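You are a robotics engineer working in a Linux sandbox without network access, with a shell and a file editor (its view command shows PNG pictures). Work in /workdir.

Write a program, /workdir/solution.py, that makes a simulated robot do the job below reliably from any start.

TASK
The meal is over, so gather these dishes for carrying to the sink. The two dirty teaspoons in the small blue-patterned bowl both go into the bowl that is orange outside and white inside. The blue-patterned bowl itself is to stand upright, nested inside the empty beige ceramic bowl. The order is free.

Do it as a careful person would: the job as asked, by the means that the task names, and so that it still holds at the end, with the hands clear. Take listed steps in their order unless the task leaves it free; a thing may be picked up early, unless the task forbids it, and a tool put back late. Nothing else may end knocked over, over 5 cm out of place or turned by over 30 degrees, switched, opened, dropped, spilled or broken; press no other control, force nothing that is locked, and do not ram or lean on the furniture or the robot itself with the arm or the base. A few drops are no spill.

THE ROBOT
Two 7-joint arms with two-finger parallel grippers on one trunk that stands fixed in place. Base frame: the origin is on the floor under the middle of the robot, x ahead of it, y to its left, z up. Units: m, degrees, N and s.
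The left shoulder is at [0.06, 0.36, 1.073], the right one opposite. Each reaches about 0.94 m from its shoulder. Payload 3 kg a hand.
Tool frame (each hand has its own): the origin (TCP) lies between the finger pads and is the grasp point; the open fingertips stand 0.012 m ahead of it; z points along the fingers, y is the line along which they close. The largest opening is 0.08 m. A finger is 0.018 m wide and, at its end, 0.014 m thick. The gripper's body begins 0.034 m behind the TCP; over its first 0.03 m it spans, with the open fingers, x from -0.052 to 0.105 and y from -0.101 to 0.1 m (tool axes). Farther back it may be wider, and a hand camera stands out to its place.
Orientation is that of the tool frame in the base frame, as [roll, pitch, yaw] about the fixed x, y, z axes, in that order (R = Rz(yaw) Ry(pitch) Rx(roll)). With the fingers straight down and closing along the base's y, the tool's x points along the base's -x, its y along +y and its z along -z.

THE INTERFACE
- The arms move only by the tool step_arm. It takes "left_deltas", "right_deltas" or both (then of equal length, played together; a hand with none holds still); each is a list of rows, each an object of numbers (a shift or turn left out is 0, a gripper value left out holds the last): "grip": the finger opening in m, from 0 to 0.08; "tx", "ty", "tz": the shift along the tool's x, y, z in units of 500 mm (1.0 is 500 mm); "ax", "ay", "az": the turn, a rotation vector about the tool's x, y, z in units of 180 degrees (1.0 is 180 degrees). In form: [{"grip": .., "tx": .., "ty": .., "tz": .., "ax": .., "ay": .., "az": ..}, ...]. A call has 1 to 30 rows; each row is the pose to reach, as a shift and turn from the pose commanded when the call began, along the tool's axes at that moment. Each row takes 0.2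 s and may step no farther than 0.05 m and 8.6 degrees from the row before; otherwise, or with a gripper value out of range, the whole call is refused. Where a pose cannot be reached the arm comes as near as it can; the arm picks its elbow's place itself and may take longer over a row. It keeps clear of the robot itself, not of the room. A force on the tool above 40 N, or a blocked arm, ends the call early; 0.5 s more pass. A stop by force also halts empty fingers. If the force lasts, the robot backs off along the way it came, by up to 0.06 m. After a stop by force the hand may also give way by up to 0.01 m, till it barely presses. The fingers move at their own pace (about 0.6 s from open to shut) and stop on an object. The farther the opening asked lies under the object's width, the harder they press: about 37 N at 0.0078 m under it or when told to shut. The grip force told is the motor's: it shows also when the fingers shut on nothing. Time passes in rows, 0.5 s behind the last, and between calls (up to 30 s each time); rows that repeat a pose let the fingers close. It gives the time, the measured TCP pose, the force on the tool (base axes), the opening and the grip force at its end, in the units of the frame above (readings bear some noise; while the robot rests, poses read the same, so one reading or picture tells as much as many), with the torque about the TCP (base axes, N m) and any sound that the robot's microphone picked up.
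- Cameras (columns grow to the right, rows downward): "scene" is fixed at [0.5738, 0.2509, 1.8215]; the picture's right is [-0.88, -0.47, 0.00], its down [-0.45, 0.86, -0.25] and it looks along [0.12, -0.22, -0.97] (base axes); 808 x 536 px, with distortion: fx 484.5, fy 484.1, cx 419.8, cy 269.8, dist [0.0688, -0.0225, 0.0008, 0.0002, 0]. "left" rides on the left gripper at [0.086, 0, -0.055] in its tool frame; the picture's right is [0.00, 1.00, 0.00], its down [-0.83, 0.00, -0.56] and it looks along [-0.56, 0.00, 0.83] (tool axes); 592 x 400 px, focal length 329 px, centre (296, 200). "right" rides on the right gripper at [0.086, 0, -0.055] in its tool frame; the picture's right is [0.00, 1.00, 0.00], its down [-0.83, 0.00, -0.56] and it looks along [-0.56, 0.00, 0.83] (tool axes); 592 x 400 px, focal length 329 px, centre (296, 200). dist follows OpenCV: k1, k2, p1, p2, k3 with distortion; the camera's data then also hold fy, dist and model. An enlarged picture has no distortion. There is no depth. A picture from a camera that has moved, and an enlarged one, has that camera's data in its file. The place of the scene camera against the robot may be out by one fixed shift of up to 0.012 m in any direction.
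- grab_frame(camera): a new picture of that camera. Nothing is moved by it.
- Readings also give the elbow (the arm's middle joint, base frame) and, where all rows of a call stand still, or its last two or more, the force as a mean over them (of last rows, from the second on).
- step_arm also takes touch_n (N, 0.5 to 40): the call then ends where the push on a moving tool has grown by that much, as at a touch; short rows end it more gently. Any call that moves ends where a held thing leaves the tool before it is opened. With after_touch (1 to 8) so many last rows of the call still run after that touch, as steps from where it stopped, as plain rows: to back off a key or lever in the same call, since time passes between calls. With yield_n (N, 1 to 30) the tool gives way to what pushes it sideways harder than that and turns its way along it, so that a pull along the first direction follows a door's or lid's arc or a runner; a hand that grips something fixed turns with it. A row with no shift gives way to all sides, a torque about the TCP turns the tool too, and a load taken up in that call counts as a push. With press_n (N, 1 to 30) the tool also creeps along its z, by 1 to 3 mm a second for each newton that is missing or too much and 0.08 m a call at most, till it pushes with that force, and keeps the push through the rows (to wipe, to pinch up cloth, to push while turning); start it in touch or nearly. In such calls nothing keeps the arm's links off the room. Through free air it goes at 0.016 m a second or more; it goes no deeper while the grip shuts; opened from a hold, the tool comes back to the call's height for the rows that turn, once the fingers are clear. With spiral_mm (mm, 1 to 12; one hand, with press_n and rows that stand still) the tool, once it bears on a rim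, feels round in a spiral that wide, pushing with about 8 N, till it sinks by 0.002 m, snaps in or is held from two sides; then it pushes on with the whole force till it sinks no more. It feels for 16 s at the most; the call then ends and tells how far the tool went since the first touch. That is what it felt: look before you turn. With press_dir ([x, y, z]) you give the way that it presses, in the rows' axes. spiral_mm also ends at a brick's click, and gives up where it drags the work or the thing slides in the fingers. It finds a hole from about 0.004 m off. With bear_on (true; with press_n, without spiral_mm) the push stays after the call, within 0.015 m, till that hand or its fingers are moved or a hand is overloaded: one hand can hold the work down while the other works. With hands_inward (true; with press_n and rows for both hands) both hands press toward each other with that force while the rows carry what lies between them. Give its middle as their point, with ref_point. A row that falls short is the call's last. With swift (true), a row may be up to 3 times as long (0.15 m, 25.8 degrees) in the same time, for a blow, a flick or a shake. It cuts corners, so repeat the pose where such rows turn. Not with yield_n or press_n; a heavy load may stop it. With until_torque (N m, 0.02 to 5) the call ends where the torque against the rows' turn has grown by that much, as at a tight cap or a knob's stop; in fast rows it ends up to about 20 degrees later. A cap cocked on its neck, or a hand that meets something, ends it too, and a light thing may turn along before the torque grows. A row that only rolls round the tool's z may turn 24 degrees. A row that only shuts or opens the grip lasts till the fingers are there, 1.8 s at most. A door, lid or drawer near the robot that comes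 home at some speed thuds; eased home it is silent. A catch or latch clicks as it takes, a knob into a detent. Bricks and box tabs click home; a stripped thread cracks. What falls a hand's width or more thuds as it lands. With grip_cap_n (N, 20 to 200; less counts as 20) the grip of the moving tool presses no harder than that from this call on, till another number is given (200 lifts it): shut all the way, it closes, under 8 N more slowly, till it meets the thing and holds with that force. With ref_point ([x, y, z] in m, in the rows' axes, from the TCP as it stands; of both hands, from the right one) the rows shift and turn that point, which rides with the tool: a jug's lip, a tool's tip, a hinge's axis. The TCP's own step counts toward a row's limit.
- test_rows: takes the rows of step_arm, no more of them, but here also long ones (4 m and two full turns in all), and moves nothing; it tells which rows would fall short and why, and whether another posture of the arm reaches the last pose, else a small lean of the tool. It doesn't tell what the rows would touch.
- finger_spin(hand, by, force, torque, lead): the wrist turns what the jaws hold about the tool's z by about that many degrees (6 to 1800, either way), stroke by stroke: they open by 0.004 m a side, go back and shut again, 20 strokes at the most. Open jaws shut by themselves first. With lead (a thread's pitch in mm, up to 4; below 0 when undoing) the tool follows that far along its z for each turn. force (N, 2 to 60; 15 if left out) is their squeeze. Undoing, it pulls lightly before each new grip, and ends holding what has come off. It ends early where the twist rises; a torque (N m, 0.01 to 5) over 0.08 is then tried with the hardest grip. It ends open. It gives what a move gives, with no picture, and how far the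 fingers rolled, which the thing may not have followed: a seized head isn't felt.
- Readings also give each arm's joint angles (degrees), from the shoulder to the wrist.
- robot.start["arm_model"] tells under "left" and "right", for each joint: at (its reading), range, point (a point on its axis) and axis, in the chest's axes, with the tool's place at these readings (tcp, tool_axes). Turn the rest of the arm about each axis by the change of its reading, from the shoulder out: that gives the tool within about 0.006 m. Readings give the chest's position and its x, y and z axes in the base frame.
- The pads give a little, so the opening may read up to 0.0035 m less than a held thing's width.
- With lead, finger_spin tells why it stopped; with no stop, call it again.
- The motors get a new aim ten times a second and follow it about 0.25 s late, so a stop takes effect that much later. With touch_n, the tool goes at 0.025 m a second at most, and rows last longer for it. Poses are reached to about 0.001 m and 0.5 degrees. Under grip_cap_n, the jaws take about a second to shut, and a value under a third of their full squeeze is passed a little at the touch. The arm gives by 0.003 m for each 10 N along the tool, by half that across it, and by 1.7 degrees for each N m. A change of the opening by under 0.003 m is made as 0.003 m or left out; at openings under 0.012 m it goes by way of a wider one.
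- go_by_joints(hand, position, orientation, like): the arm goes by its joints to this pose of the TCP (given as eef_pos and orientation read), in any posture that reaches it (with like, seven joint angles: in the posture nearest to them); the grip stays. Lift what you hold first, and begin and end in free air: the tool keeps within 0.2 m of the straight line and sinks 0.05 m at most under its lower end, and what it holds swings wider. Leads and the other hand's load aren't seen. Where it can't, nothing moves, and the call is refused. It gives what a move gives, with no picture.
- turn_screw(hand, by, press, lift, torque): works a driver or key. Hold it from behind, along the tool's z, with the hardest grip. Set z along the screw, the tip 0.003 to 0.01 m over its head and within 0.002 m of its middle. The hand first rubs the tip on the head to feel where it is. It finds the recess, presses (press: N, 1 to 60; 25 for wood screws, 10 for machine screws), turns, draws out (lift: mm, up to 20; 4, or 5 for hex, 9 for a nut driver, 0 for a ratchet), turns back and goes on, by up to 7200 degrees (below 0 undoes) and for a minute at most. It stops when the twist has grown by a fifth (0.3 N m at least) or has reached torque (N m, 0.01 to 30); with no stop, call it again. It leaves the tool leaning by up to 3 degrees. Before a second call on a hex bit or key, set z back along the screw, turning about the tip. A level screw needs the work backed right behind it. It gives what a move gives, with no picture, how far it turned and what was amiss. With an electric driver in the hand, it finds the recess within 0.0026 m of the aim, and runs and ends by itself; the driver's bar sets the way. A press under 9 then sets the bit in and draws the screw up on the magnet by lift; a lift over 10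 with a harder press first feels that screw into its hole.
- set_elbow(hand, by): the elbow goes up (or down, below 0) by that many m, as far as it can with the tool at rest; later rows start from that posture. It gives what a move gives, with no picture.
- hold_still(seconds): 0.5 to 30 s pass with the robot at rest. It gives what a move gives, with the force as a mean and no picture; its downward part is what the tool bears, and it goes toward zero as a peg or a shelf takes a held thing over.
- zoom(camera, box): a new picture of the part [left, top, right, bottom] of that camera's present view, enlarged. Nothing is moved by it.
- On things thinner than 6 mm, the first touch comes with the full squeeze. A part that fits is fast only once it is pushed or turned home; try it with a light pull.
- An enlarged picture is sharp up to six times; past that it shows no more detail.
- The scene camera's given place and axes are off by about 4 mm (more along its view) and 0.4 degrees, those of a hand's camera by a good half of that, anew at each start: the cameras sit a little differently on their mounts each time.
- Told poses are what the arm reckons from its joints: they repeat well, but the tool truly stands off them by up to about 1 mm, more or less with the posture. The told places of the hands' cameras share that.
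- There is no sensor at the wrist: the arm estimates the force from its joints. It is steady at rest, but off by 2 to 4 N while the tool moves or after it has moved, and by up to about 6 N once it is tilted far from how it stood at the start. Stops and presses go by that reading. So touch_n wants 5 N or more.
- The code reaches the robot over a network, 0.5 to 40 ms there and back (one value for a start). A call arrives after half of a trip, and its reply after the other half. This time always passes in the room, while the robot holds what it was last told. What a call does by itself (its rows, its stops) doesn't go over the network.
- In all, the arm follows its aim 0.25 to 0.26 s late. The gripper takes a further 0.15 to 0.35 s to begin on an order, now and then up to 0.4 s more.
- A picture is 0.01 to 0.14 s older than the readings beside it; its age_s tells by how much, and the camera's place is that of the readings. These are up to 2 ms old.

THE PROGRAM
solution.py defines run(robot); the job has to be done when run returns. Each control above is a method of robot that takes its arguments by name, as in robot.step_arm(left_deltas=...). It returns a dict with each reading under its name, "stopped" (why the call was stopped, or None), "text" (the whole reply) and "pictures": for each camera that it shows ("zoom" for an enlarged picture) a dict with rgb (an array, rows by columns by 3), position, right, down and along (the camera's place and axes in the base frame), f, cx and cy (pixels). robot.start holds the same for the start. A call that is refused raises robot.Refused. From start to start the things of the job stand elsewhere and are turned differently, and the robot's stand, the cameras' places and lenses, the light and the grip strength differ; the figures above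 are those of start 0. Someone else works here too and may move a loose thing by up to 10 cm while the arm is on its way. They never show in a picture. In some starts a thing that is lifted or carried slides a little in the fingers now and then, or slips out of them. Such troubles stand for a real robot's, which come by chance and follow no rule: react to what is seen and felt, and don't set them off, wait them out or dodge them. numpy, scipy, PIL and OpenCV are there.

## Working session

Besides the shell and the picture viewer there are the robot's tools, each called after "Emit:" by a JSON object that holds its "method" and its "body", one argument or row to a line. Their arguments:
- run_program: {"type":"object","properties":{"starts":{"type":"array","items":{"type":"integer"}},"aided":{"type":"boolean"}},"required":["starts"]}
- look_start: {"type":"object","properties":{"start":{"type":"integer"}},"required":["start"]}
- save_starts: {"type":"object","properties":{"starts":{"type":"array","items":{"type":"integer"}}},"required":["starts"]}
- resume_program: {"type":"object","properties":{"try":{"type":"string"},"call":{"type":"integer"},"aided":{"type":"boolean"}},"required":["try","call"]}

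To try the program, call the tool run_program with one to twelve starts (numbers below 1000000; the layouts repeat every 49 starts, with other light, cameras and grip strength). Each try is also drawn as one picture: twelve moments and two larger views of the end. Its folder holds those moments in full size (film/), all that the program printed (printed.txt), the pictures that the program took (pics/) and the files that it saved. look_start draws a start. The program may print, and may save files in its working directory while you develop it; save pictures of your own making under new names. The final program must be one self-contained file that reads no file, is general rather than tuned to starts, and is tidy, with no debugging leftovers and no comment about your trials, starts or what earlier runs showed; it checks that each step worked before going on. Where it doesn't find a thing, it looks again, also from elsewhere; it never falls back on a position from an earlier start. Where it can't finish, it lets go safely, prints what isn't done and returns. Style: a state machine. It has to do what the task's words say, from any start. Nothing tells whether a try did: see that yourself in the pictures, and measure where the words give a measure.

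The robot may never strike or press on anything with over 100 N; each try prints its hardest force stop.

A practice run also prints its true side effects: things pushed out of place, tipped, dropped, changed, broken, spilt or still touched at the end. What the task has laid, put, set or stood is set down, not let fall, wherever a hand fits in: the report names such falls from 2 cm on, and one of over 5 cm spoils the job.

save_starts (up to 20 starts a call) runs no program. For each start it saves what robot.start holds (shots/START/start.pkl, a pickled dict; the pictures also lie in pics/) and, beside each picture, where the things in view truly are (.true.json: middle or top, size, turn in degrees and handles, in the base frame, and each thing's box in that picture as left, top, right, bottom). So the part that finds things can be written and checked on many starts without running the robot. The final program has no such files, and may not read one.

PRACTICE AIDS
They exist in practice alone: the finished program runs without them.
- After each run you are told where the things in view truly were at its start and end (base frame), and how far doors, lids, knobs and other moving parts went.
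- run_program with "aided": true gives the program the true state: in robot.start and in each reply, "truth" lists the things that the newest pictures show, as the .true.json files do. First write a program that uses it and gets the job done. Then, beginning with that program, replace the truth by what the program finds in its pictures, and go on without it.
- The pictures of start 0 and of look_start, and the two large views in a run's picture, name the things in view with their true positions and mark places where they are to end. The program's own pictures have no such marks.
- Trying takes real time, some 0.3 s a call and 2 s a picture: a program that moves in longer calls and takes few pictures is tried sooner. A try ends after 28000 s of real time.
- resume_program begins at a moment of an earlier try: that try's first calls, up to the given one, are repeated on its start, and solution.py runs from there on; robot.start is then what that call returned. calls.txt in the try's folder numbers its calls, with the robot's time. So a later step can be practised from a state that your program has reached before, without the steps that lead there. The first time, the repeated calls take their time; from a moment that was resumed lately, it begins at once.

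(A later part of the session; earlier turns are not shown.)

```bash
cd /workdir && cat src/f_plan.py
```

```text
# ---------------------------------------------------------------- planning

BODY = np.vstack([grid(np.linspace(-0.035, 0.035, 7), np.linspace(-0.102, 0.102, 19), -0.034),
                  grid(np.linspace(-0.052, 0.105, 15), np.linspace(-0.03, 0.03, 6), -0.034)])


def finger_points(opening):
    ys = opening / 2 + np.array([0, 0.007, 0.014])
    return grid([-0.009, 0, 0.009], np.r_[ys, -ys], np.linspace(-0.03, 0.012, 8))


def clearance(points, bowls, spoons=()):
    """The least distance from any of the points to any of the dishes."""
    distances = [bowl.distance(points).min() for bowl in bowls]
    distances += [norm(points[:, None] - spoon.outline[::2]).min() for spoon in spoons]
    return min(distances, default=1.0)


def crowding(pose, opening, bowls, spoons=(), gripped=()):
    """A cost for how near an open hand comes to things; infinite where it would hit them."""
    body, fingers = pose.apply(BODY), pose.apply(finger_points(opening))
    body_room = min(clearance(body, [*bowls, *gripped], spoons), body[:, 2].min() - TABLE)
    finger_room = clearance(fingers, bowls, spoons)
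    if body_room < 0.007 or finger_room < 0.0025:
        return np.inf
    return max(0.015 - body_room, 0) / 0.002 + max(0.008 - finger_room, 0) / 0.001


def cheapest(options, extra_cost):
    """The option of least total cost among (cost, option) pairs, or None; extra costs are slow."""
    best, least = None, np.inf
    for cost, option in sorted(options, key=lambda pair: pair[0]):
        if cost >= least:
            break
        total = cost + extra_cost(option)
        if total < least:
            best, least = option, total
    return best


Grasp = namedtuple('Grasp', 'pose opening')


def grasp_cost(arm, grasp, bowls, spoons, gripped=()):
    """What a grasp costs in nearness to other things and in reach."""
    cost = 0.0
    for back in (0, 0.02):
        if cost < np.inf:
            cost = max(cost, crowding(grasp.pose.backed(back), grasp.opening, bowls, spoons, gripped))
    return cost if cost == np.inf else cost + arm.strain(grasp.pose, arm.above(grasp.pose))


def plan_spoon_grasp(arm, spoon, bowls, others, misses):
    """A pinch across the handle that the arm reaches without touching anything else, or None."""
    options, level = [], ray(spoon.pose[3] + np.pi / 2)
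    liked = (0.045, 0.034, 0.054)[misses % 3]
    for reach, flip, roll, pitch, opening in product(
            (0.045, 0.054, 0.034, 0.02, 0.005), (0, 1), range(-36, 37, 4), range(-36, 37, 12),
            (0.036, 0.024)):
        axes = turn(spoon.along * roll * DEG) @ turn(level * pitch * DEG)
        pose = Pose(spoon.at(reach), axes @ tool_axes(spoon.pose[3] + flip * np.pi))
        raised = max(TABLE + 0.002 - pose.apply(finger_points(opening))[:, 2].min(), 0)
        cost = ((roll / 10) ** 2 + (pitch / 15) ** 2 + abs(reach - liked) / 0.004 + 4 * flip
                + (0.036 - opening) / 0.004 + raised / 0.001)
        if raised < 0.013:
            options.append((cost, Grasp(pose.shifted(UP * raised), opening)))
    return cheapest(options, lambda grasp: grasp_cost(arm, grasp, bowls, others))


def plan_dragging(arm, spoon, bowls, others):
    """A pose with the shut fingertips on a spoon that lies on the table, and a shift that slides
    it into the open between the bowls; or None."""
    rims = np.array([bowl.rim for bowl in bowls])
    near, far, shifts = rims.min(0) - [0.02, 0.05, 1], rims.max(0) + [0.05, 0.05, 1], []
    for direction, distance in product(CIRCLE[::4], (0.04, 0.07, 0.1, 0.14)):
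        shift = direction * distance
        way = spoon.outline + np.linspace(0.15, 1, 7)[:, None, None] * shift
        end = spoon.middle + shift
        if (all(bowl.outside_by(way).min() > 0.002 and not bowl.overhangs(way[-1]) for bowl in bowls)
                and (near < end).all() and (end < far).all()):
            room = min(gap(spoon.at(0.045) + shift, bowl.rim) - bowl.shape.radius for bowl in bowls)
            shifts.append((distance / 0.04 - min(room, 0.115) / 0.004, shift))
    options = []
    for (cost, shift), reach, heading, lean in product(
            sorted(shifts, key=lambda pair: pair[0])[:8], (0.005, 0.035, 0.06, -0.048),
            range(0, 360, 20), (0, 15, -15, 28, 40)):
        axes = tool_axes(heading * DEG, ray(heading * DEG) * lean * DEG)
        tips = finger_points(0) @ axes.T
        place = at_height(spoon.at(reach), TABLE + 0.007) - tips[tips[:, 2] < tips[:, 2].min() + 0.001].mean(0)
        options.append((cost + abs(reach - 0.005) / 0.01 + abs(lean) / 5, (Pose(place, axes), shift)))

    def extra_cost(option):
        pose, shift = option
        cost = 0.0
        for share in (0, 1, 0.5):
            if cost < np.inf:
                cost = max(cost, grasp_cost(arm, Grasp(pose.shifted(share * shift), 0), bowls, others))
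        return cost
    return cheapest(options, extra_cost)


def plan_laying(arm, outline, bowl, bowls, lying, opening):
    """A pose that puts one end of a held spoon (its outline in the tool's frame) on the bowl's
    floor, the head if possible, beside any spoon that lies there; or None."""
    ends = outline[0], outline[len(outline) // 2]
    options, heading = [], heading_and_lean(arm.pose.axes)[0]
    for flip, swing, rise, roll in product(
            (0, 1), range(-180, 180, 20), (38, 32, 44, 22, 54), (0, 15, -15, 28, -28)):
        axes = tool_axes(heading + swing * DEG)
        span = axes @ (ends[1 - flip] - ends[flip])
        along, level = ray(azimuth_of(span), rise * DEG), ray(azimuth_of(span) + np.pi / 2)
        axes = turn(along * roll * DEG) @ turn_between(unit(span), along) @ axes
        for lane, spare in product((0.017, -0.017), (0, 0.008, 0.016, 0.028)):
            place = bowl.rim - unit(along * FLAT) * 0.042 + level * lane - axes @ ends[flip]
            place[2] = TABLE + 0.009 + spare - (outline @ axes[2]).min()
            cost = abs(swing) / 40 + abs(rise - 38) / 4 + abs(roll) / 5 + 8 * flip + spare / 0.001
            if bowl.outside_by(place + outline @ axes.T).max(initial=-1) < -0.002:
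                options.append((cost, Pose(place, axes)))

    def extra_cost(pose):
        room = min([gap(pose.apply(outline)[:, None], spoon.outline).min() for spoon in lying] + [0.004])
        cost = crowding(pose, opening, bowls, lying) + (0.004 - room) / 0.001
        return cost if cost == np.inf else cost + arm.strain(pose, pose.raised_to(CLEAR))
    return cheapest(options, extra_cost)


def plan_bowl_grasp(arm, bowl, others, spoons, misses):
    """A pinch on the rim, along the wall, that the arm reaches without touching anything else."""
    options, tipped = [], turn_between(UP, bowl.opening)
    liked = (0, 30, -30)[misses % 3]
    for swing, lean, opening in product(range(-180, 180, 15), (16, 20, 24, 28, 32, 10), (0.035, 0.02, 0.012)):
        inward = arm.bearing(bowl.rim) + swing * DEG
        axes = tipped @ tool_axes(inward + arm.side * np.pi / 2, ray(inward) * lean * DEG)
        place = bowl.rim - tipped @ (ray(inward) * 0.056 + UP * 0.011)
        cost = ((swing - liked) / 30) ** 2 + ((lean - 16) / 5) ** 2 + (0.035 - opening) / 0.003
        options.append((cost - (place[2] - bowl.rim[2]) / 0.004, Grasp(Pose(place, axes), opening)))
    return cheapest(options, lambda grasp: grasp_cost(arm, grasp, others, spoons, [bowl]))


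def plan_setting(arm, held, rim, others, leeway):
    """A pose that stands a held bowl upright with its rim's middle at a place, or `leeway` off
    it, away from the fingers."""
    upright, middle = turn_between(held.opening, UP) @ arm.pose.axes, arm.pose.local(held.rim)
    options = []
    for swing, lean in product(range(-180, 180, 10), (0, 6, 12)):
        axes = turn(UP * swing * DEG) @ upright
        inward = unit(axes @ middle * FLAT)
        axes = turn(np.cross(inward, UP) * lean * DEG) @ axes
        options.append((abs(swing) / 30 + lean, Pose(rim + inward * leeway - axes @ middle, axes)))

    def extra_cost(pose):
        cost = arm.strain(pose, pose.shifted(UP * 0.07))
        return cost if cost == np.inf else cost + crowding(pose, 0.013, others)
    return cheapest(options, extra_cost)


def plan_better_place(arms, bowl, others, spoons):
    """A free place on the table for the bowl, a short way off, that suits both arms; or None."""
    options = []
    for direction, distance in product(CIRCLE[::4], (0.05, 0.08, 0.11)):
        way = bowl.rim + np.linspace(0.3, 1, 6)[:, None] * direction * distance
        room = min([gap(way, other.rim).min() - other.shape.radius for other in others]
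                   + [gap(way[-1], spoon.outline).min() for spoon in spoons])
        if room > bowl.shape.radius + 0.025 and way[-1, 0] > min(other.rim[0] for other in others):
            farthest = max(gap(way[-1], arm.shoulder) for arm in arms)
            options.append((max(farthest, 0.8) + 0.1 * distance - 0.2 * min(room, 0.16), way[-1]))
    return cheapest(options, lambda place: 0)
```

```bash
cd /workdir && cat src/g_job.py
```

```text
# ---------------------------------------------------------------- the job

class State(Enum):
    SURVEY = auto()
    COUNT_SPOONS = auto()
    FIND_SPOON = auto()
    SEARCH_TABLE = auto()
    DRAG_SPOON = auto()
    GRIP_SPOON = auto()
    LAY_SPOON = auto()
    CHECK_NEST = auto()
    FIND_BOWL = auto()
    GRIP_BOWL = auto()
    SET_BOWL = auto()
    FINAL_CHECK = auto()
    RECOVER = auto()
    FINISH = auto()
    END = auto()


MOST_VISITS = 12  # to any one state, for the spoons and again for the bowl
NESTED_RIM = TABLE + 0.060


class Job:
    """The state machine: each state has a method of its name that gives the next state."""

    def __init__(self, robot):
        self.robot, readings = robot, dict(robot.start)
        self.left, self.right = Arm(robot, 'left', readings), Arm(robot, 'right', readings)
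        self.arm, self.watcher = self.right, self.left
        self.visits = Counter()
        self.untouched = None  # the table as the scene camera first showed it
        self.bowls = {}
        self.bias = {}  # for each bowl: where it is, less where the watcher's camera has it
        self.hidden = set()  # the bowls that the watcher has lost sight of before
        self.laid, self.loose = [], []  # the spoons seen in the orange bowl, and those seen elsewhere
        self.grasp = self.hold = None  # where the held thing was taken, and how a spoon sits
        self.misses = 0  # pinches in a row that caught nothing
        self.better_place = None  # set while the blue bowl is only being shifted on the table
        self.spoons_over = self.nested = False

    def run(self):
        state = State.SURVEY
        while state is not State.END:
            self.visits[state] += 1
            if self.visits[state] > MOST_VISITS:
                state = State.FINISH if self.spoons_over else State.RECOVER
                self.leave_spoons()
            try:
                state = getattr(self, state.name.lower())()
            except (Stuck, self.robot.Refused) as trouble:
                print(f'In {state.name}, {trouble}.')
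                state = State.RECOVER

    def leave_spoons(self):
        if not self.spoons_over:
            self.spoons_over, self.misses = True, 0
            self.visits.clear()
        return State.CHECK_NEST

    # -- looking

    def work_with(self, arm):
        self.arm, self.watcher = arm, self.left if arm is self.right else self.right
        self.watcher.travel(self.watcher.station())

    def others(self, name):
        return [bowl for bowl in self.bowls.values() if bowl.name != name]

    def picture(self, source):
        return self.robot.grab_frame(camera=source)['pictures'][source]

    def watch(self, name, middle, half):
        """The watcher's picture of a place, trued by what it got wrong about a bowl near there."""
        return displaced(self.watcher.look(middle, half), self.bias.get(name, 0))

    def remember(self, bowl):
        seen, match = fit_bowl([self.watcher.look(bowl.rim, 0.2)], bowl, 0.007)
        self.bowls[bowl.name], self.bias[bowl.name] = bowl, (bowl.rim - seen.rim) * (match > 0.33)

    def has_moved(self, name):
        """Whether the watcher sees a bowl away from its place; follows it there.

        A bowl that is lost from sight calls for a new survey. If that happens again, it is
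        taken to be behind the working arm.
        """
        bowl = self.bowls[name]
        camera = self.watch(name, bowl.rim, 0.2)
        if fit_bowl([camera], bowl, 0.001)[1] > 0.33:
            return False
        seen = spot_bowl(camera, bowl)
        if seen is None and name not in self.hidden:
            self.hidden.add(name)
            raise Stuck(f'the {name} bowl is out of sight')
        if seen is None or gap(seen.rim, bowl.rim) < bowl.shape.radius / 6:
            return False
        self.bowls[name] = seen
        return True

    def look_round(self, place, half):
        """Pictures of a place from three spots above it."""
        cameras, target = [], at_height(place, TABLE + 0.035)
        for pose in self.arm.views(target):
            self.arm.travel(pose)
            cameras.append(self.arm.look(target, half + 0.02))
        return cameras

    def inspect(self, name, half):
        """Measures where a bowl stands, and gives the pictures, trued by its known height."""
        for _ in range(3):
            bowl = self.bowls[name]
            cameras = self.look_round(bowl.rim, half)
            fit, match = fit_bowl(cameras, spot_bowl(cameras[1], bowl) or bowl, 0.003, 0.003)
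            standing = Bowl(name, at_height(fit.rim, TABLE + fit.shape.height))
            if match < 0.55:
                self.bowls[name] = spot_bowl(self.watcher.look(bowl.rim, 0.2), bowl) or bowl
            elif gap(fit.rim, bowl.rim) > 0.03:
                self.bowls[name] = standing
            else:
                self.remember(standing)
                return [displaced(camera, standing.rim - fit.rim) for camera in cameras]
        raise Stuck(f'the {name} bowl does not stand where it was seen')

    def spoons_astray(self, cameras, place):
        spoons = find_spoons(cameras, place, 0.125, self.bowls.values())
        return [spoon for spoon in spoons
                if gap(spoon.middle, place) < 0.11 and not self.bowls['orange'].holds(spoon.outline)]

    def see_held_bowl(self):
        """How the blue bowl hangs in the fingers: as its wall has it, unless it is seen to lean."""
        pose, side = self.arm.pose, self.arm.side
        expected = Bowl('blue', pose.apply(np.array([0, side * 0.0565, 0.005])),
                        pose.axes @ unit([0, side * 0.29, -0.96]))
        camera = self.watch('blue', expected.rim, 0.11)
        _, plain = fit_bowl([camera], expected, 0.005, 0.004)
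        leaning, match = fit_bowl([camera], expected, 0.005, 0.004, 0.2)
        if match < max(plain + 0.06, 0.35):
            return expected
        swung = turn_between(expected.opening, leaning.opening)
        return Bowl('blue', pose.place + swung @ (expected.rim - pose.place), leaning.opening)

    # -- handling

    def pinch(self, grasp, widest):
        """Closes in on a grasp in stages, as long as the blue bowl stays put and nothing is in the
        way, and shuts the fingers. Tells whether they hold something; if not, backs away."""
        arm = self.arm
        arm.travel(arm.above(grasp.pose))
        arm.glide(grasp.pose.backed(0.065), grip=grasp.opening)
        for back in (0.03, 0):
            if self.has_moved('blue'):
                break
            if arm.glide(grasp.pose.backed(back), 0.005, touch_n=9):
                self.misses += 1
                break
        else:
            if not self.has_moved('blue'):
                arm.grip(0)
                if 0.001 < arm.width < widest:
                    arm.holding, self.grasp, self.misses = True, grasp, 0
                    return True
                self.misses += 1
                arm.grip(grasp.opening)
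        arm.glide(grasp.pose.backed(0.065))
        return False

    def let_go(self, opening):
        self.arm.grip(opening)
        self.arm.glide(self.arm.pose.backed(0.06), 0.012)

    def put_back(self):
        """Lowers what is held to where it was taken, and lets go."""
        arm = self.arm
        arm.rise()
        arm.glide(arm.above(self.grasp.pose))
        arm.glide(self.grasp.pose.shifted(UP * 0.08))
        arm.glide(self.grasp.pose, 0.005, touch_n=6)
        self.let_go(arm.width + 0.01)

    def shift_bowl(self):
        """Plans to stand the blue bowl where it is easier to get at, with the nearer hand."""
        blue, arms = self.bowls['blue'], (self.left, self.right)
        strays = [spoon for spoon in self.loose if not blue.holds(spoon.outline)]
        self.better_place = plan_better_place(arms, blue, self.others('blue'), strays)
        if self.better_place is None:
            raise Stuck('there is no better place for the blue bowl')
        self.work_with(min(arms, key=lambda arm: gap(arm.shoulder, blue.rim)))
        return State.FIND_BOWL

    # -- states

    def survey(self):
        """Finds the bowls from above the table, or else from the hands' stations."""
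        for arm in (self.arm, self.watcher):
            arm.travel(arm.station())
        scene = self.picture('scene')
        self.untouched = self.untouched or scene
        found = find_bowls(scene)
        for hand in ('left', 'right'):
            if len({**self.bowls, **found}) < len(SHAPES):
                found = {**find_bowls(self.picture(hand)), **found}
        for name, bowl in found.items():
            if name not in self.bowls or gap(bowl.rim, self.bowls[name].rim) > 0.025:
                self.bowls[name] = bowl
        if len(self.bowls) < len(SHAPES):
            raise Stuck('a bowl is not to be seen')
        return State.CHECK_NEST if self.spoons_over else State.COUNT_SPOONS

    def count_spoons(self):
        self.work_with(self.right)
        cameras, bowl = self.inspect('orange', 0.1), self.bowls['orange']
        spoons = find_spoons(cameras, bowl.rim, 0.1, self.bowls.values())
        self.laid = [spoon for spoon in spoons if bowl.holds(spoon.outline)]
        return self.leave_spoons() if len(self.laid) == 2 or self.spoons_over else State.FIND_SPOON

    def find_spoon(self):
        self.work_with(self.right)
        cameras = self.inspect('blue', 0.125)
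        self.loose = self.spoons_astray(cameras, self.bowls['blue'].rim)
        return State.GRIP_SPOON if self.loose else State.SEARCH_TABLE

    def search_table(self):
        """Looks for a stray spoon where the table has changed, then along the way it was carried."""
        arm, blue, orange = self.arm, self.bowls['blue'].rim, self.bowls['orange'].rim
        arm.travel(arm.station())
        places = changed_places(self.untouched, self.picture('scene'), blue, self.bowls.values())
        for place in [*places, *np.linspace(blue, orange, 4)[1:-1]]:
            if gap(place, arm.shoulder) < 0.95:
                self.loose = self.spoons_astray(self.look_round(place, 0.125), place)
                if self.loose:
                    self.visits[State.SEARCH_TABLE] = 0
                    return State.GRIP_SPOON
        return State.COUNT_SPOONS if self.visits[State.SEARCH_TABLE] < 2 else self.leave_spoons()

    def drag_spoon(self):
        """Slides a spoon that lies too near a bowl into the open, under the shut fingertips."""
        arm, plan = self.arm, plan_dragging(self.arm, self.loose[0], self.bowls.values(), self.loose[1:])
        if plan is None:
            return self.shift_bowl()
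        pose, shift = plan
        arm.travel(arm.above(pose))
        arm.glide(pose.backed(0.05), grip=0.0)
        arm.glide(pose.shifted(UP * 0.015), 0.005, touch_n=9)
        arm.glide(pose.shifted(-UP * 0.006), 0.002, touch_n=6)
        arm.glide(arm.pose.shifted(shift), 0.006, press_n=6, press_dir=(-UP @ arm.pose.axes).tolist())
        arm.glide(arm.pose.backed(0.05), 0.012)
        return State.FIND_SPOON

    def grip_spoon(self):
        arm, spoon, bowls = self.arm, self.loose[0], self.bowls.values()
        grasp = plan_spoon_grasp(arm, spoon, bowls, self.loose[1:], self.misses)
        hemmed_in = grasp is None or any(bowl.overhangs(spoon.outline) for bowl in bowls)
        if hemmed_in and spoon.outline[:, 2].max() < TABLE + 0.025:
            if grasp is None or self.visits[State.DRAG_SPOON] < 2:
                return State.DRAG_SPOON
        if grasp is None:
            return self.shift_bowl()
        if not self.pinch(grasp, 0.016):
            return State.FIND_SPOON
        along = spoon.along @ arm.pose.axes
        reach = (arm.pose.place - spoon.middle) @ spoon.along
        self.hold = np.array([np.arctan2(-along[2], along[0]), reach, 0])
        arm.glide(arm.pose.shifted(UP * 0.05), 0.012)
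        return State.LAY_SPOON

    def lay_spoon(self):
        """Shows the spoon to the watcher over the orange bowl, then lowers it in and lets go."""
        arm, bowl = self.arm, self.bowls['orange']
        handle = azimuth_of(bowl.rim - self.watcher.pose.place) - np.pi / 2
        heading = handle + np.pi * (np.cos(self.hold[0]) < 0)
        hover = Pose(bowl.rim + ray(handle) * 0.05, tool_axes(heading)).raised_to(CLEAR)
        while gap(hover.place, arm.shoulder) > 0.76:
            hover = arm.above(hover)
        arm.rise()
        sightings = []
        for pose in (hover.shifted(UP * 0.025), hover):
            arm.glide(pose)
            sightings.append((self.watch('orange', pose.place - UP * 0.03, 0.14), arm.pose))
        if self.has_moved('orange'):
            return State.LAY_SPOON
        hold, roll, match = fit_held_spoon(sightings, self.hold, arm.width < 0.006)
        if match > 0.3:
            self.hold = hold
        opening, outline = arm.width + 0.009, held_outline(self.hold, roll)
        goal = plan_laying(arm, outline, bowl, self.bowls.values(), self.laid, opening)
        if goal is None:
            raise Stuck('there is no way to lay the spoon in the orange bowl')
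        arm.glide(goal.raised_to(CLEAR))
        arm.glide(goal.shifted(UP * 0.04), 0.015)
        if self.has_moved('orange'):
            return State.LAY_SPOON
        arm.glide(goal, 0.005, touch_n=6)
        if self.has_moved('orange'):
            return State.LAY_SPOON
        self.let_go(opening)
        return State.COUNT_SPOONS

    def check_nest(self):
        self.work_with(self.left)
        cameras, cream = self.inspect('cream', 0.11), self.bowls['cream']
        nested = Bowl('blue', at_height(cream.rim, NESTED_RIM))
        blue, match = fit_bowl(cameras, nested, 0.007, 0.003, 0.08)
        self.nested = (match > 0.5 and gap(blue.rim, cream.rim) < 0.016 and blue.tilt < 10 * DEG
                       and blue.rim[2] < NESTED_RIM + 0.006)
        return State.FINAL_CHECK if self.nested else State.FIND_BOWL

    def find_bowl(self):
        """Measures where the blue bowl stands, or else how it leans on the way to the beige one."""
        try:
            cameras = self.inspect('blue', 0.125)
        except Stuck:
            for place in np.linspace(self.bowls['blue'].rim, self.bowls['cream'].rim, 3):
                cameras = self.look_round(place, 0.15)
                blue, match = search_bowl(cameras, 'blue', place)
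                if match > 0.5:
                    self.remember(blue)
                    break
            else:
                raise
        self.loose = self.spoons_astray(cameras, self.bowls['blue'].rim)
        return State.GRIP_BOWL

    def grip_bowl(self):
        arm = self.arm
        grasp = plan_bowl_grasp(arm, self.bowls['blue'], self.others('blue'), self.loose, self.misses)
        if grasp is None and self.better_place is None:
            return self.shift_bowl()
        if grasp is None:
            raise Stuck('the blue bowl is out of reach')
        if not self.pinch(grasp, 0.009):
            return State.FIND_BOWL
        arm.glide(arm.pose.shifted(UP * (0.07 if self.better_place is None else 0.03)), 0.012)
        return State.SET_BOWL

    def set_bowl(self):
        """Carries the blue bowl to the beige one, or to its better place, and stands it there."""
        arm, nesting = self.arm, self.better_place is None
        rim = at_height(self.bowls['cream'].rim, NESTED_RIM) if nesting else self.better_place
        others = [self.bowls['orange']] if nesting else self.others('blue')
        for height in (0.064, 0.064, 0.02) if nesting else (0.025,):
            if height > 0.02:
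                goal = plan_setting(arm, self.see_held_bowl(), rim, others, 0.004 * nesting)
            if goal is None:
                raise Stuck('there is no way to set the blue bowl down')
            arm.glide(goal.shifted(UP * height), 0.018)
            if nesting and self.has_moved('cream'):
                arm.glide(goal.shifted(UP * 0.064), 0.018)
                return State.SET_BOWL
        arm.glide(goal.shifted(-UP * 0.006), 0.004, touch_n=6)
        arm.holding = False
        arm.glide(arm.pose.shifted(unit((rim - arm.pose.place) * FLAT) * 0.002), grip=0.013)
        self.let_go(0.013)
        self.bowls['blue'], self.better_place = Bowl('blue', rim), None
        return State.CHECK_NEST if self.spoons_over else State.FIND_SPOON

    def final_check(self):
        """With both hands clear, looks whether the two filled bowls stand as they were checked."""
        self.work_with(self.right)
        self.arm.travel(self.arm.station())
        if self.has_moved('orange'):
            return State.COUNT_SPOONS
        self.work_with(self.left)
        return State.CHECK_NEST if self.has_moved('cream') else State.FINISH

    def recover(self):
        if self.arm.holding:
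            self.put_back()
        self.better_place = None
        return State.SURVEY

    def finish(self):
        """Lets go of anything held, clears the hands away and tells what isn't done."""
        try:
            if self.arm.holding:
                self.put_back()
            for arm in (self.arm, self.watcher):
                arm.travel(arm.station())
        except (Stuck, self.robot.Refused) as trouble:
            print(f'Not done: the hands are not cleared away, as {trouble}.')
        if len(self.laid) < 2:
            print(f'Not done: {len(self.laid)} of the 2 teaspoons seen in the orange bowl.')
        if not self.nested:
            print('Not done: the blue bowl is not seen nested in the beige bowl.')
        if len(self.laid) == 2 and self.nested:
            print('Done: both teaspoons are in the orange bowl and the blue bowl is nested.')
        return State.END


def run(robot):
    Job(robot).run()
```

```bash
cd /workdir && cat dev/build.sh dev/scen_drop.py dev/lib.py dev/brief.sh dev/key.sh; cat dev/harness.py 2>/dev/null | head -150; ls dev runs
```

```text
cd /workdir; cat src/*.py > solution.py; [ "$1" = clean ] || cat dev/harness.py $1 >> solution.py; python3 -m py_compile solution.py
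def scenario():
    rng = np.random.default_rng(int(abs(_S.start['left_eef_pos'][0]) * 1e4) + 1)
    orig = Job.lay_spoon; n = [0]
    def lay(self):
        n[0] += 1
        if n[0] in (1, 3):
            arm = self.arm; u = max(rng.uniform(-0.2, 0.7), 0); arm.rise(); bowl = self.bowls['orange']
            handle = azimuth_of(bowl.rim - self.watcher.pose.place) - np.pi / 2
            hover = Pose(bowl.rim + ray(handle) * 0.05, tool_axes(handle)).raised_to(CLEAR)
            way = arm.path(hover, 0.01); arm.glide(way[int(u * len(way))])
            arm.grip(0.03); self.robot.hold_still(seconds=1.0)
            raise Stuck(f'TEST drop at {u:.2f}')
        return orig(self)
    Job.lay_spoon = lay
    Job.check_nest = lambda self: State.FINISH
import glob,pickle,json,sys,time
for f in sorted(glob.glob('/workdir/src/*.py')): exec(compile(open(f).read(),f,'exec'))
sys.path.insert(0,'/workdir/dev')
from mont import mont
np.set_printoptions(precision=4,suppress=True,linewidth=170)
NAMES={'blue':'blue pattern bowl','orange':'orange bowl','cream':'cream bowl'}
def shot(i):
    s=pickle.load(open(f'/workdir/shots/{i}/start.pkl','rb'))
    t=json.load(open(glob.glob(f'/workdir/shots/{i}/pics/*scene*.true.json')[0]))
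    return s,t
def load(f): return pickle.load(open(f,'rb'))
def tr(T,n): return [t for t in T if t['name']==n]
def bgr(p): return np.clip(p.colour[:,:,::-1],0,255).astype(np.uint8).copy()
def load(f):
    d=pickle.load(open(f,'rb'))
    if 'png' in d['cam']: d['cam']['rgb']=cv2.imdecode(d['cam'].pop('png'),1)
    return d
# usage: brief.sh runs/NNN
for d in $1_*; do echo "== $d $(grep -c '^STATE' $d/log.txt) states; $(tail -1 $d/log.txt)"; grep -E "^In |Not done|MOVED|STUCK|REFUSED|nest |heard|None|Traceback" $d/log.txt | cut -c1-${2:-130} | sed 's/ \+/ /g' | head -${3:-8}; done
# usage: key.sh log from count
grep -E "^STATE (SEARCH|DRAG|GRIP|LAY|SET|FIND_B)|find_spoons|plan_|fit_held|^In |TRUE|REFUSED|changed_|search_bowl|nest |MOVED|STUCK|stopped|see_held" $1 | grep -v "N=0" | sed 's/ \+/ /g; s/REST.*//; s/stopped in row/stop/; s/; the commanded.*//' | cut -c1-215 | sed -n "${2:-1},$((${2:-1}+${3:-40}))p"


# ======== development harness (not part of the final program)
import pickle as _pk, sys as _sys, time as _tm
np.set_printoptions(precision=4, suppress=True, linewidth=200)
_run = run
class _Spy:
    def __init__(s, robot):
        s.r = robot; s.start = robot.start; s.Refused = robot.Refused; s.n = 0; s.last = dict(robot.start); s.T = {}; s.sp = []; s.calls=0
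    def __getattr__(s, name):
        def f(**kw):
            s.calls+=1
            try: r = getattr(s.r, name)(**kw)
            except s.r.Refused as e:
                _log('   REFUSED', name, str(e)[:300]); raise
            st = _sys._getframe(1); names = []
            while st: names.append(st.f_code.co_name); st = st.f_back
            names = [n for n in names if n in _WHERE]
            if name in ('grab_frame', 'zoom'):
                s.n += 1; c = r['pictures']['zoom' if name == 'zoom' else kw['camera']]
                if 'truth' in r:
                    for t in r['truth']:
                        if t['name'] in ('blue pattern bowl', 'orange bowl', 'cream bowl'):
                            k = t['name'].split()[0]
                            if k in s.T and norm(np.array(t['centre']) - s.T[k]) > 0.003: _log('   TRUE-MOVE', k, t['centre'], t['tilt'])
                            s.T[k] = np.array(t['centre'])
                    s.sp = [Spoon(np.r_[t['centre'], np.radians([t['yaw'], t['tilt']]), 0]) for t in r['truth'] if t['name'] == 'dirty teaspoon']
                c = dict(c); rgb = c.pop('rgb'); c['png'] = cv2.imencode('.png', rgb)[1]
                _pk.dump(dict(cam=c, truth=r.get('truth'), r={k: v for k, v in s.last.items() if k not in ('pictures', 'truth', 'arm_model')}),
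                         open(f'{s.n:03d}_{kw["camera"]}_{"-".join(names[::-1])}.pkl', 'wb'))
            else:
                s.last.update(r)
                h = kw.get('hand') or ('left' if 'left_deltas' in kw else 'right')
                snd = [l for l in r['text'].split('\n') if 'heard' in l]
                _log(f'  c{s.calls} {name[:4]} {h} t{r["t"]:.1f}', r[h + '_eef_pos'], np.round(r[h + '_joint angles']).astype(int).tolist(), 'F', r[h + '_ft_force'], 'w', r[h + '_gripper_width'], (r['stopped'] or '')[:90], snd or '')
            return r
        return f
_WHERE = {x.name.lower() for x in State} | {'inspect', 'has_moved', 'look_round', 'remember', 'see_held_bowl'}
def _log(*a): print(*a, file=_F)
def _wrap(name, show):
    g = globals(); f = g[name]
    def w(*a, **k):
        t0 = _tm.time(); r = f(*a, **k); _log(f'    [{_S.n}] {name} {_tm.time()-t0:.1f}s', show(r, *a)); return r
    g[name] = w
def _berr(b): return f'{b.rim} err {gap(b.rim, _S.T[b.name])*1000:.0f}' if b.name in _S.T else str(b.rim)
def _serr(s):
    if not _S.sp: return ''
    t = min(_S.sp, key=s.apart); return f'err {((s.at(0.045)-t.at(0.045))*1000).round()} {s.apart(t)*1000:.0f}'
def _pose(p): h, l = heading_and_lean(p.axes); return f'{p.place} hd {h/DEG:.0f} lean {(l/DEG).round()}'
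_M = []; _P = {}
_fb = fit_bowl
def fit_bowl(*a):
    r = _fb(*a); _M.append(r); return r
_om = own_match
def own_match(s, *a):
    r = _om(s, *a); _P[id(s)] = (s, r); return r
def _ms():
    r = ' '.join(f'{m[1]:.2f}' for m in _M); _M.clear(); return r
def _sp(r, *a):
    t = f'N={len(r)} ' + ' | '.join(f'{np.round(_P[id(s)][1],2)} {s.middle} {(s.pose[3:]/DEG).round()} {_serr(s)}' for s in r)
    rest = sorted((v for v in _P.values() if v[0] not in r), key=lambda v: -v[1][0] * v[1][1])[:1]; _P.clear()
    return t + ' REST ' + ' '.join(f'{np.round(v[1],2)}' for v in rest)
_wrap('find_bowls', lambda r, c: {k: _berr(b) for k, b in r.items()})
_wrap('find_spoons', _sp)
_wrap('changed_places', lambda r, *a: [p[:2] for p in r])
_wrap('plan_dragging', lambda r, *a: r and f'{_pose(r[0])} {r[1]}')
def _herr(r, s):
    if not _S.sp: return ''
    o = s[-1][1].apply(held_outline(r[0], r[1])); m = (o[0] + o[44]) / 2
    return 'miderr', ((m - min((t.middle for t in _S.sp), key=lambda c: norm(c - m))) * 1000).round()
_wrap('fit_held_spoon', lambda r, s, h, fl: (f'{r[2]:.2f} pitch {r[0][0]/DEG:.0f} (exp {h[0]/DEG:.0f}) {r[0][1:]} roll {r[1]/DEG:.0f}', _herr(r, s)))
for _n in ('plan_spoon_grasp', 'plan_bowl_grasp'): _wrap(_n, lambda r, *a: r and f'{_pose(r.pose)} open {r.opening}')
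for _n in ('plan_laying', 'plan_setting'): _wrap(_n, lambda r, *a: r and _pose(r))
def _state(n):
    f = getattr(Job, n)
    def w(self):
        _log('STATE', n.upper()); r = f(self)
        if n == 'check_nest': b, m = _M[-1]; _log(f'    nest {m:.2f}', ((b.rim - self.bowls['cream'].rim) * 1000).round(), round(b.tilt / DEG)); _M.clear()
        return r
    setattr(Job, n, w)
for _x in State:
    if _x.name != 'END': _state(_x.name.lower())
def _method(n, show):
    f = getattr(Job, n)
    def w(self, *a):
        _M.clear()
        try: r = f(self, *a)
        except Stuck: _log(f'    [{_S.n}] {n} STUCK', _ms()); raise
        _log(f'    [{_S.n}] {n}', show(self, r, *a), 'm', _ms()); return r
    setattr(Job, n, w)
_method('see_held_bowl', lambda j, b: f'tilt {b.tilt/DEG:.1f} seen {_M[-1][0].tilt/DEG:.1f} err {((b.rim - b.opening * 0.0265 - _S.T.get("blue", b.rim)) * 1000).round()}')
_method('inspect', lambda j, r, n, h: f'{n} {_berr(j.bowls[n])} dz {(_M[-2][0].rim[2]-j.bowls[n].rim[2])*1000:.0f} bias {(j.bias[n]*1000).round()}')
_method('has_moved', lambda j, r, n: f'{n} ' + (f'MOVED {_berr(j.bowls[n])}' if r else 'no'))
_wrap('search_bowl', lambda r, *a: f'{r[1]:.2f} {_berr(r[0])} tilt {r[0].tilt/DEG:.0f}')
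_wrap('plan_better_place', lambda r, *a: r)
def run(robot):
    global _F, _S
    _F = open('log.txt', 'w', buffering=1); _S = _Spy(robot); t0 = _tm.time()
    import builtins
    globals()['print'] = lambda *a, **k: (builtins.print(*a, file=_F), None if k.get('file') else builtins.print(*a))
    if 'scenario' in globals(): scenario()
    _run(_S)
    print('real', round(_tm.time() - t0), 'robot', _S.last['t'], 'pics', _S.n)
dev:
base.py
brief.sh
build.sh
e1.py
e2.py
e3.py
e4.py
harness.py
key.sh
lib.py
m0.png
m1.png
m2.png
m3.png
mont.py
mot.py
o.txt
prof.py
scen_drop.py
show.py
spm.py
sub.py
summ.py
t1.py
t10.py
t11.py
t12.py
t13.py
t2.py
t3.py
t4.py
t5.py
t6.py
t9.py
v.png

runs:
003_start2
004_start0
005_start0
005_start2
006_start1
006_start10
006_start11
006_start12
006_start13
006_start3
006_start4
006_start5
006_start6
006_start7
006_start8
006_start9
007_start11
007_start14
007_start15
007_start16
007_start17
007_start18
007_start19
007_start20
007_start21
007_start22
007_start5
007_start8
008_start0
008_start2
009_start11
009_start12
009_start14
009_start17
009_start20
009_start22
009_start23
009_start26
009_start5
009_start8
010_start12
010_start14
010_start20
010_start22
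010_start5
010_start8
011_start0
011_start1
011_start23
011_start24
011_start29
011_start3
011_start4
011_start6
```

```bash
cd /workdir && ls runs/011* | head -80; grep -n "DRAG" runs/011_start29/log.txt
```

```text
runs/011_start0:
001_scene_survey.pkl
002_right_count_spoons-inspect-look_round.pkl
003_right_count_spoons-inspect-look_round.pkl
004_right_count_spoons-inspect-look_round.pkl
005_left_count_spoons-inspect-remember.pkl
006_right_find_spoon-inspect-look_round.pkl
007_right_find_spoon-inspect-look_round.pkl
008_right_find_spoon-inspect-look_round.pkl
009_left_find_spoon-inspect-remember.pkl
010_left_grip_spoon-has_moved.pkl
011_left_grip_spoon-has_moved.pkl
012_left_grip_spoon-has_moved.pkl
013_scene_survey.pkl
014_right_count_spoons-inspect-look_round.pkl
015_right_count_spoons-inspect-look_round.pkl
016_right_count_spoons-inspect-look_round.pkl
017_left_count_spoons-inspect-remember.pkl
018_right_find_spoon-inspect-look_round.pkl
019_right_find_spoon-inspect-look_round.pkl
020_right_find_spoon-inspect-look_round.pkl
021_left_find_spoon-inspect-remember.pkl
022_left_grip_spoon-has_moved.pkl
023_left_grip_spoon-has_moved.pkl
024_left_grip_spoon-has_moved.pkl
025_left_lay_spoon.pkl
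026_left_lay_spoon.pkl
027_left_lay_spoon-has_moved.pkl
028_left_lay_spoon-has_moved.pkl
029_left_lay_spoon-has_moved.pkl
030_right_count_spoons-inspect-look_round.pkl
031_right_count_spoons-inspect-look_round.pkl
032_right_count_spoons-inspect-look_round.pkl
033_left_count_spoons-inspect-remember.pkl
034_right_find_spoon-inspect-look_round.pkl
035_right_find_spoon-inspect-look_round.pkl
036_right_find_spoon-inspect-look_round.pkl
037_left_find_spoon-inspect-remember.pkl
038_scene_search_table.pkl
039_right_search_table-look_round.pkl
040_right_search_table-look_round.pkl
041_right_search_table-look_round.pkl
042_right_find_spoon-inspect-look_round.pkl
043_right_find_spoon-inspect-look_round.pkl
044_right_find_spoon-inspect-look_round.pkl
045_left_find_spoon-inspect-remember.pkl
046_scene_search_table.pkl
047_right_search_table-look_round.pkl
048_right_search_table-look_round.pkl
049_right_search_table-look_round.pkl
050_left_grip_spoon-has_moved.pkl
051_left_grip_spoon-has_moved.pkl
052_left_grip_spoon-has_moved.pkl
053_scene_survey.pkl
054_right_count_spoons-inspect-look_round.pkl
055_right_count_spoons-inspect-look_round.pkl
056_right_count_spoons-inspect-look_round.pkl
057_left_count_spoons-inspect-remember.pkl
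058_right_find_spoon-inspect-look_round.pkl
059_right_find_spoon-inspect-look_round.pkl
060_right_find_spoon-inspect-look_round.pkl
061_left_find_spoon-inspect-remember.pkl
062_scene_search_table.pkl
063_right_search_table-look_round.pkl
064_right_search_table-look_round.pkl
065_right_search_table-look_round.pkl
066_right_find_spoon-inspect-look_round.pkl
067_right_find_spoon-inspect-look_round.pkl
068_right_find_spoon-inspect-look_round.pkl
069_left_find_spoon-inspect-remember.pkl
070_scene_search_table.pkl
071_right_search_table-look_round.pkl
072_right_search_table-look_round.pkl
073_right_search_table-look_round.pkl
074_left_grip_spoon-has_moved.pkl
075_left_grip_spoon-has_moved.pkl
076_left_grip_spoon-has_moved.pkl
077_right_find_spoon-inspect-look_round.pkl
078_right_find_spoon-inspect-look_round.pkl
079_right_find_spoon-inspect-look_round.pkl
184:STATE DRAG_SPOON
```

```bash
cd /workdir && sed -n 165,230p runs/011_start29/log.txt | cut -c1-230; ls runs/011_start29 | sed -n 68,90p; ls runs/011_start29/film
```

```text
  c154 step right t232.5 [0.7675, -0.0834, 0.7717] [21, 55, 1, 84, -14, 25, -196] F [-0.8, 1.3, 0.2] w 0.0  
  c155 step right t233.7 [0.7675, -0.0834, 0.7717] [21, 55, 1, 84, -14, 25, -196] F [-0.7, 1.3, 0.2] w 0.036  
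  c156 step right t234.9 [0.7487, -0.0848, 0.8339] [21, 45, 1, 93, -13, 26, -196] F [-1.0, 2.0, 0.1] w 0.036  
STATE FIND_SPOON
  c157 step right t236.6 [0.7305, -0.0924, 0.9598] [20, 30, 2, 99, -11, 36, -198] F [0.4, 0.3, -0.8] w 0.036  
  c158 go_b right t238.1 [0.756, -0.0319, 0.9717] [27, 33, -2, 98, -6, 17, -170] F [0.0, 0.6, -0.4] w 0.036  
  c160 go_b right t239.6 [0.8422, -0.0639, 0.9774] [21, 47, -1, 70, 1, 38, -180] F [-0.4, 0.4, -0.2] w 0.036  
  c162 go_b right t241.1 [0.7992, -0.1446, 0.9719] [13, 33, 4, 98, 3, 17, -188] F [0.3, 0.4, 1.1] w 0.036  
    [72] inspect blue [ 0.8507 -0.06    0.803 ] err 1 dz 1 bias [ 2.  0. -0.] m 0.87 0.11 0.12 0.85 0.44
    [72] find_spoons 7.3s N=1 [0.29 0.7 ] [ 0.7462 -0.1075  0.7589] [ 45.   7. 183.] err [64. 62.  2.] 141 REST [0.26 0.32]
STATE SEARCH_TABLE
  c165 go_b right t251.0 [0.441, -0.2306, 1.2475] [14, -38, 0, 133, 13, 69, -41] F [-1.0, 1.9, 0.6] w 0.036  
    [73] changed_places 0.0s [array([ 0.7217, -0.132 ]), array([ 0.5477, -0.117 ]), array([0.5417, 0.117 ]), array([0.7877, 0.159 ])]
  c167 go_b right t253.8 [0.6565, -0.0503, 0.9696] [36, 34, 0, 87, -35, 74, -58] F [1.1, 0.8, 0.7] w 0.036  
  c169 go_b right t255.1 [0.7471, -0.07, 0.9756] [29, 46, 1, 65, -29, 76, -71] F [1.4, 0.3, -0.3] w 0.036  
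  c171 go_b right t256.8 [0.6906, -0.149, 0.9784] [23, 27, 1, 96, -30, 63, -69] F [1.8, 1.5, 0.7] w 0.036  
    [76] find_spoons 4.8s N=1 [0.52 0.82] [ 0.7463 -0.11    0.7607] [ 45.   6. 178.] err [64. 60.  4.] 143 REST [0.2 0.4]
STATE GRIP_SPOON
    [76] plan_spoon_grasp 0.7s [ 0.7703 -0.0862  0.7699] hd 45 lean [14.  3. -0.] open 0.036
STATE DRAG_SPOON
    [76] plan_dragging 2.2s [ 0.7502 -0.1042  0.7718] hd 80 lean [ 5. 28. -0.] [-0.0676  0.0181  0.    ]
  c173 go_b right t266.1 [0.7315, -0.1113, 0.9599] [17, 31, -1, 96, 36, 46, 92] F [-0.2, 1.9, 0.6] w 0.036  
  c174 step right t267.8 [0.746, -0.1268, 0.8165] [14, 46, 2, 91, 41, 38, 83] F [-0.4, 3.8, 0.1] w 0.0  
  c175 step right t269.9 [0.7498, -0.1045, 0.7862] [15, 52, 3, 87, 41, 36, 84] F [-1.3, 2.3, 0.9] w 0.0  
  c176 step right t272.6 [0.7504, -0.1042, 0.7676] [15, 54, 3, 85, 42, 35, 83] F [-2.4, 2.5, 4.8] w 0.0  
  c177 step right t275.6 [0.6842, -0.0861, 0.7676] [16, 46, 7, 101, 47, 26, 79] F [1.0, 2.3, 5.1] w 0.0  
  c178 step right t277.1 [0.6789, -0.1095, 0.8089] [14, 39, 6, 106, 46, 29, 79] F [-0.7, 3.0, 0.2] w 0.0  
STATE FIND_SPOON
  c179 step right t279.0 [0.66, -0.1166, 0.9599] [16, 20, 2, 113, 39, 40, 90] F [0.3, 1.6, 0.6] w 0.0  
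  c180 go_b right t285.8 [0.7564, -0.0321, 0.9724] [24, 33, 1, 98, -10, 17, -168] F [-1.6, 2.0, -0.2] w 0.0  
   TRUE-MOVE orange [0.674, -0.22, 0.788] 0
  c182 go_b right t287.3 [0.8428, -0.0631, 0.9777] [21, 47, 0, 69, 0, 38, -180] F [-1.3, 1.2, 0.4] w 0.0  
  c184 go_b right t288.9 [0.7993, -0.1445, 0.9722] [12, 33, 4, 98, 3, 17, -188] F [0.9, 1.1, 0.2] w 0.0  
    [80] inspect blue [ 0.8505 -0.06    0.803 ] err 0 dz 1 bias [ 2.  0. -0.] m 0.87 0.17 0.16 0.87 0.47
    [80] find_spoons 11.7s N=0  REST [0.26 0.33]
STATE SEARCH_TABLE
  c187 go_b right t299.2 [0.4416, -0.2311, 1.2473] [14, -38, 0, 133, 13, 69, -42] F [1.4, 1.6, 1.3] w 0.0  
    [81] changed_places 0.0s [array([ 0.6195, -0.183 ]), array([ 0.7965, -0.33  ]), array([0.5445, 0.036 ]), array([0.5685, 0.246 ])]
  c189 go_b right t301.5 [0.5566, -0.0993, 0.9704] [36, 16, 1, 114, -36, 68, -51] F [1.5, 0.4, 1.5] w 0.0  
  c191 go_b right t302.6 [0.6463, -0.1212, 0.9754] [29, 24, 0, 101, -30, 65, -63] F [0.3, 1.0, 2.1] w 0.0  
  c193 go_b right t304.1 [0.5877, -0.1991, 0.9777] [25, 9, -2, 122, -31, 56, -65] F [0.9, 0.9, 0.5] w 0.0  
    [84] find_spoons 8.1s N=1 [0.45 0.82] [ 0.6821 -0.0924  0.7606] [ 42.   5. 181.] err [68. 57.  3.] 142 REST [0.12 0.03]
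  c195 go_b right t309.7 [0.7372, -0.2338, 0.9698] [20, 37, -1, 82, -34, 76, -61] F [0.4, -0.1, 0.9] w 0.0  
  c197 go_b right t311.3 [0.8193, -0.2788, 0.9759] [13, 51, 0, 56, -28, 80, -73] F [1.4, 0.2, 0.9] w 0.0  
  c199 go_b right t313.2 [0.7416, -0.338, 0.9786] [8, 30, 0, 91, -28, 64, -71] F [1.0, 1.7, 0.3] w 0.0  
    [87] find_spoons 3.4s N=0  REST [0.28 0.43]
  c201 go_b right t318.7 [0.4547, 0.0898, 0.97] [56, 22, 2, 106, -36, 70, -53] F [0.0, -0.7, 0.3] w 0.0  
  c203 go_b right t319.8 [0.547, 0.1032, 0.976] [49, 30, 2, 91, -31, 68, -65] F [1.4, 1.4, 1.4] w 0.0  
  c205 go_b right t321.2 [0.5212, 0.009, 0.9784] [44, 15, 1, 114, -31, 58, -66] F [1.6, -1.3, 0.3] w 0.0  
    [90] find_spoons 4.4s N=0  REST [0.22 0.4 ]
  c207 go_b right t327.8 [0.4723, 0.2244, 0.9717] [52, 25, 2, 112, -14, 12, -164] F [-1.0, 1.5, -0.1] w 0.0  
  c209 go_b right t329.2 [0.5624, 0.2392, 0.9775] [47, 36, 3, 89, -3, 29, -178] F [-0.3, 1.2, -0.2] w 0.0  
  c211 go_b right t330.6 [0.564, 0.1472, 0.9719] [42, 25, 4, 112, 7, 11, -191] F [-1.4, 1.4, 1.1] w 0.0  
    [93] find_spoons 4.3s N=0  REST [0.21 0.34]
  c213 go_b right t335.3 [0.715, -0.0934, 0.9722] [22, 24, -1, 114, -10, 11, -166] F [-1.1, 1.6, -0.3] w 0.0  
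  c215 go_b right t336.7 [0.7985, -0.1296, 0.9779] [17, 34, 0, 92, 0, 28, -180] F [-0.5, 1.6, 0.7] w 0.0  
  c217 go_b right t338.2 [0.75, -0.2073, 0.9723] [13, 24, 1, 114, 12, 10, -196] F [0.1, 1.5, 1.2] w 0.0  
    [96] find_spoons 4.6s N=0  REST [0.13 0.83]
  c219 go_b right t345.7 [0.706, -0.1047, 0.9701] [30, 38, -1, 80, -34, 76, -61] F [1.0, 0.6, 0.0] w 0.0  
  c221 go_b right t347.2 [0.795, -0.1332, 0.976] [24, 53, 0, 52, -28, 81, -73] F [2.0, -0.2, 0.3] w 0.0  
  c223 go_b right t349.0 [0.7306, -0.2063, 0.9776] [18, 31, 1, 89, -29, 65, -71] F [2.6, 0.7, 0.0] w 0.0  
    [99] find_spoons 3.6s N=0  REST [0.27 0.5 ]
STATE COUNT_SPOONS
  c225 go_b right t353.5 [0.6699, -0.1665, 0.9696] [27, 28, 0, 96, -35, 72, -56] F [2.3, 1.5, 1.3] w 0.0  
  c227 go_b right t354.8 [0.7571, -0.2027, 0.976] [19, 38, 0, 78, -29, 72, -68] F [2.2, -0.6, 0.8] w 0.0  
  c229 go_b right t356.3 [0.6859, -0.2704, 0.9775] [15, 22, -1, 104, -30, 60, -68] F [1.3, 0.3, -0.5] w 0.0  
068_left_grip_spoon-has_moved.pkl
069_right_find_spoon-inspect-look_round.pkl
070_right_find_spoon-inspect-look_round.pkl
071_right_find_spoon-inspect-look_round.pkl
072_left_find_spoon-inspect-remember.pkl
073_scene_search_table.pkl
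074_right_search_table-look_round.pkl
075_right_search_table-look_round.pkl
076_right_search_table-look_round.pkl
077_right_find_spoon-inspect-look_round.pkl
078_right_find_spoon-inspect-look_round.pkl
079_right_find_spoon-inspect-look_round.pkl
080_left_find_spoon-inspect-remember.pkl
081_scene_search_table.pkl
082_right_search_table-look_round.pkl
083_right_search_table-look_round.pkl
084_right_search_table-look_round.pkl
085_right_search_table-look_round.pkl
086_right_search_table-look_round.pkl
087_right_search_table-look_round.pkl
088_right_search_table-look_round.pkl
089_right_search_table-look_round.pkl
090_right_search_table-look_round.pkl
00_0s.png
01_30s.png
02_46s.png
03_79s.png
04_103s.png
05_142s.png
06_171s.png
07_212s.png
08_251s.png
09_299s.png
10_374s.png
11_450s.png
```

```bash
cd /workdir && cat dev/show.py; python3 dev/show.py runs/011_start29 2 800 66 67 68 72 >/dev/null; echo
```

```text
exec(open('/workdir/dev/lib.py').read())
d=sys.argv[1]; sel=sys.argv[4:]
fs=[f for f in sorted(glob.glob(d+'/*.pkl')) if not sel or any((s.isdigit() and int(f.split('/')[-1][:3])==int(s)) or (not s.isdigit() and s in f) for s in sel)]
mont([load(f)['cam']['rgb'][:,:,::-1].copy() for f in fs],'dev/v.png',int(sys.argv[2]),int(sys.argv[3]),[f.split('/')[-2][-7:]+'/'+f.split('/')[-1][:-4] for f in fs])
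```

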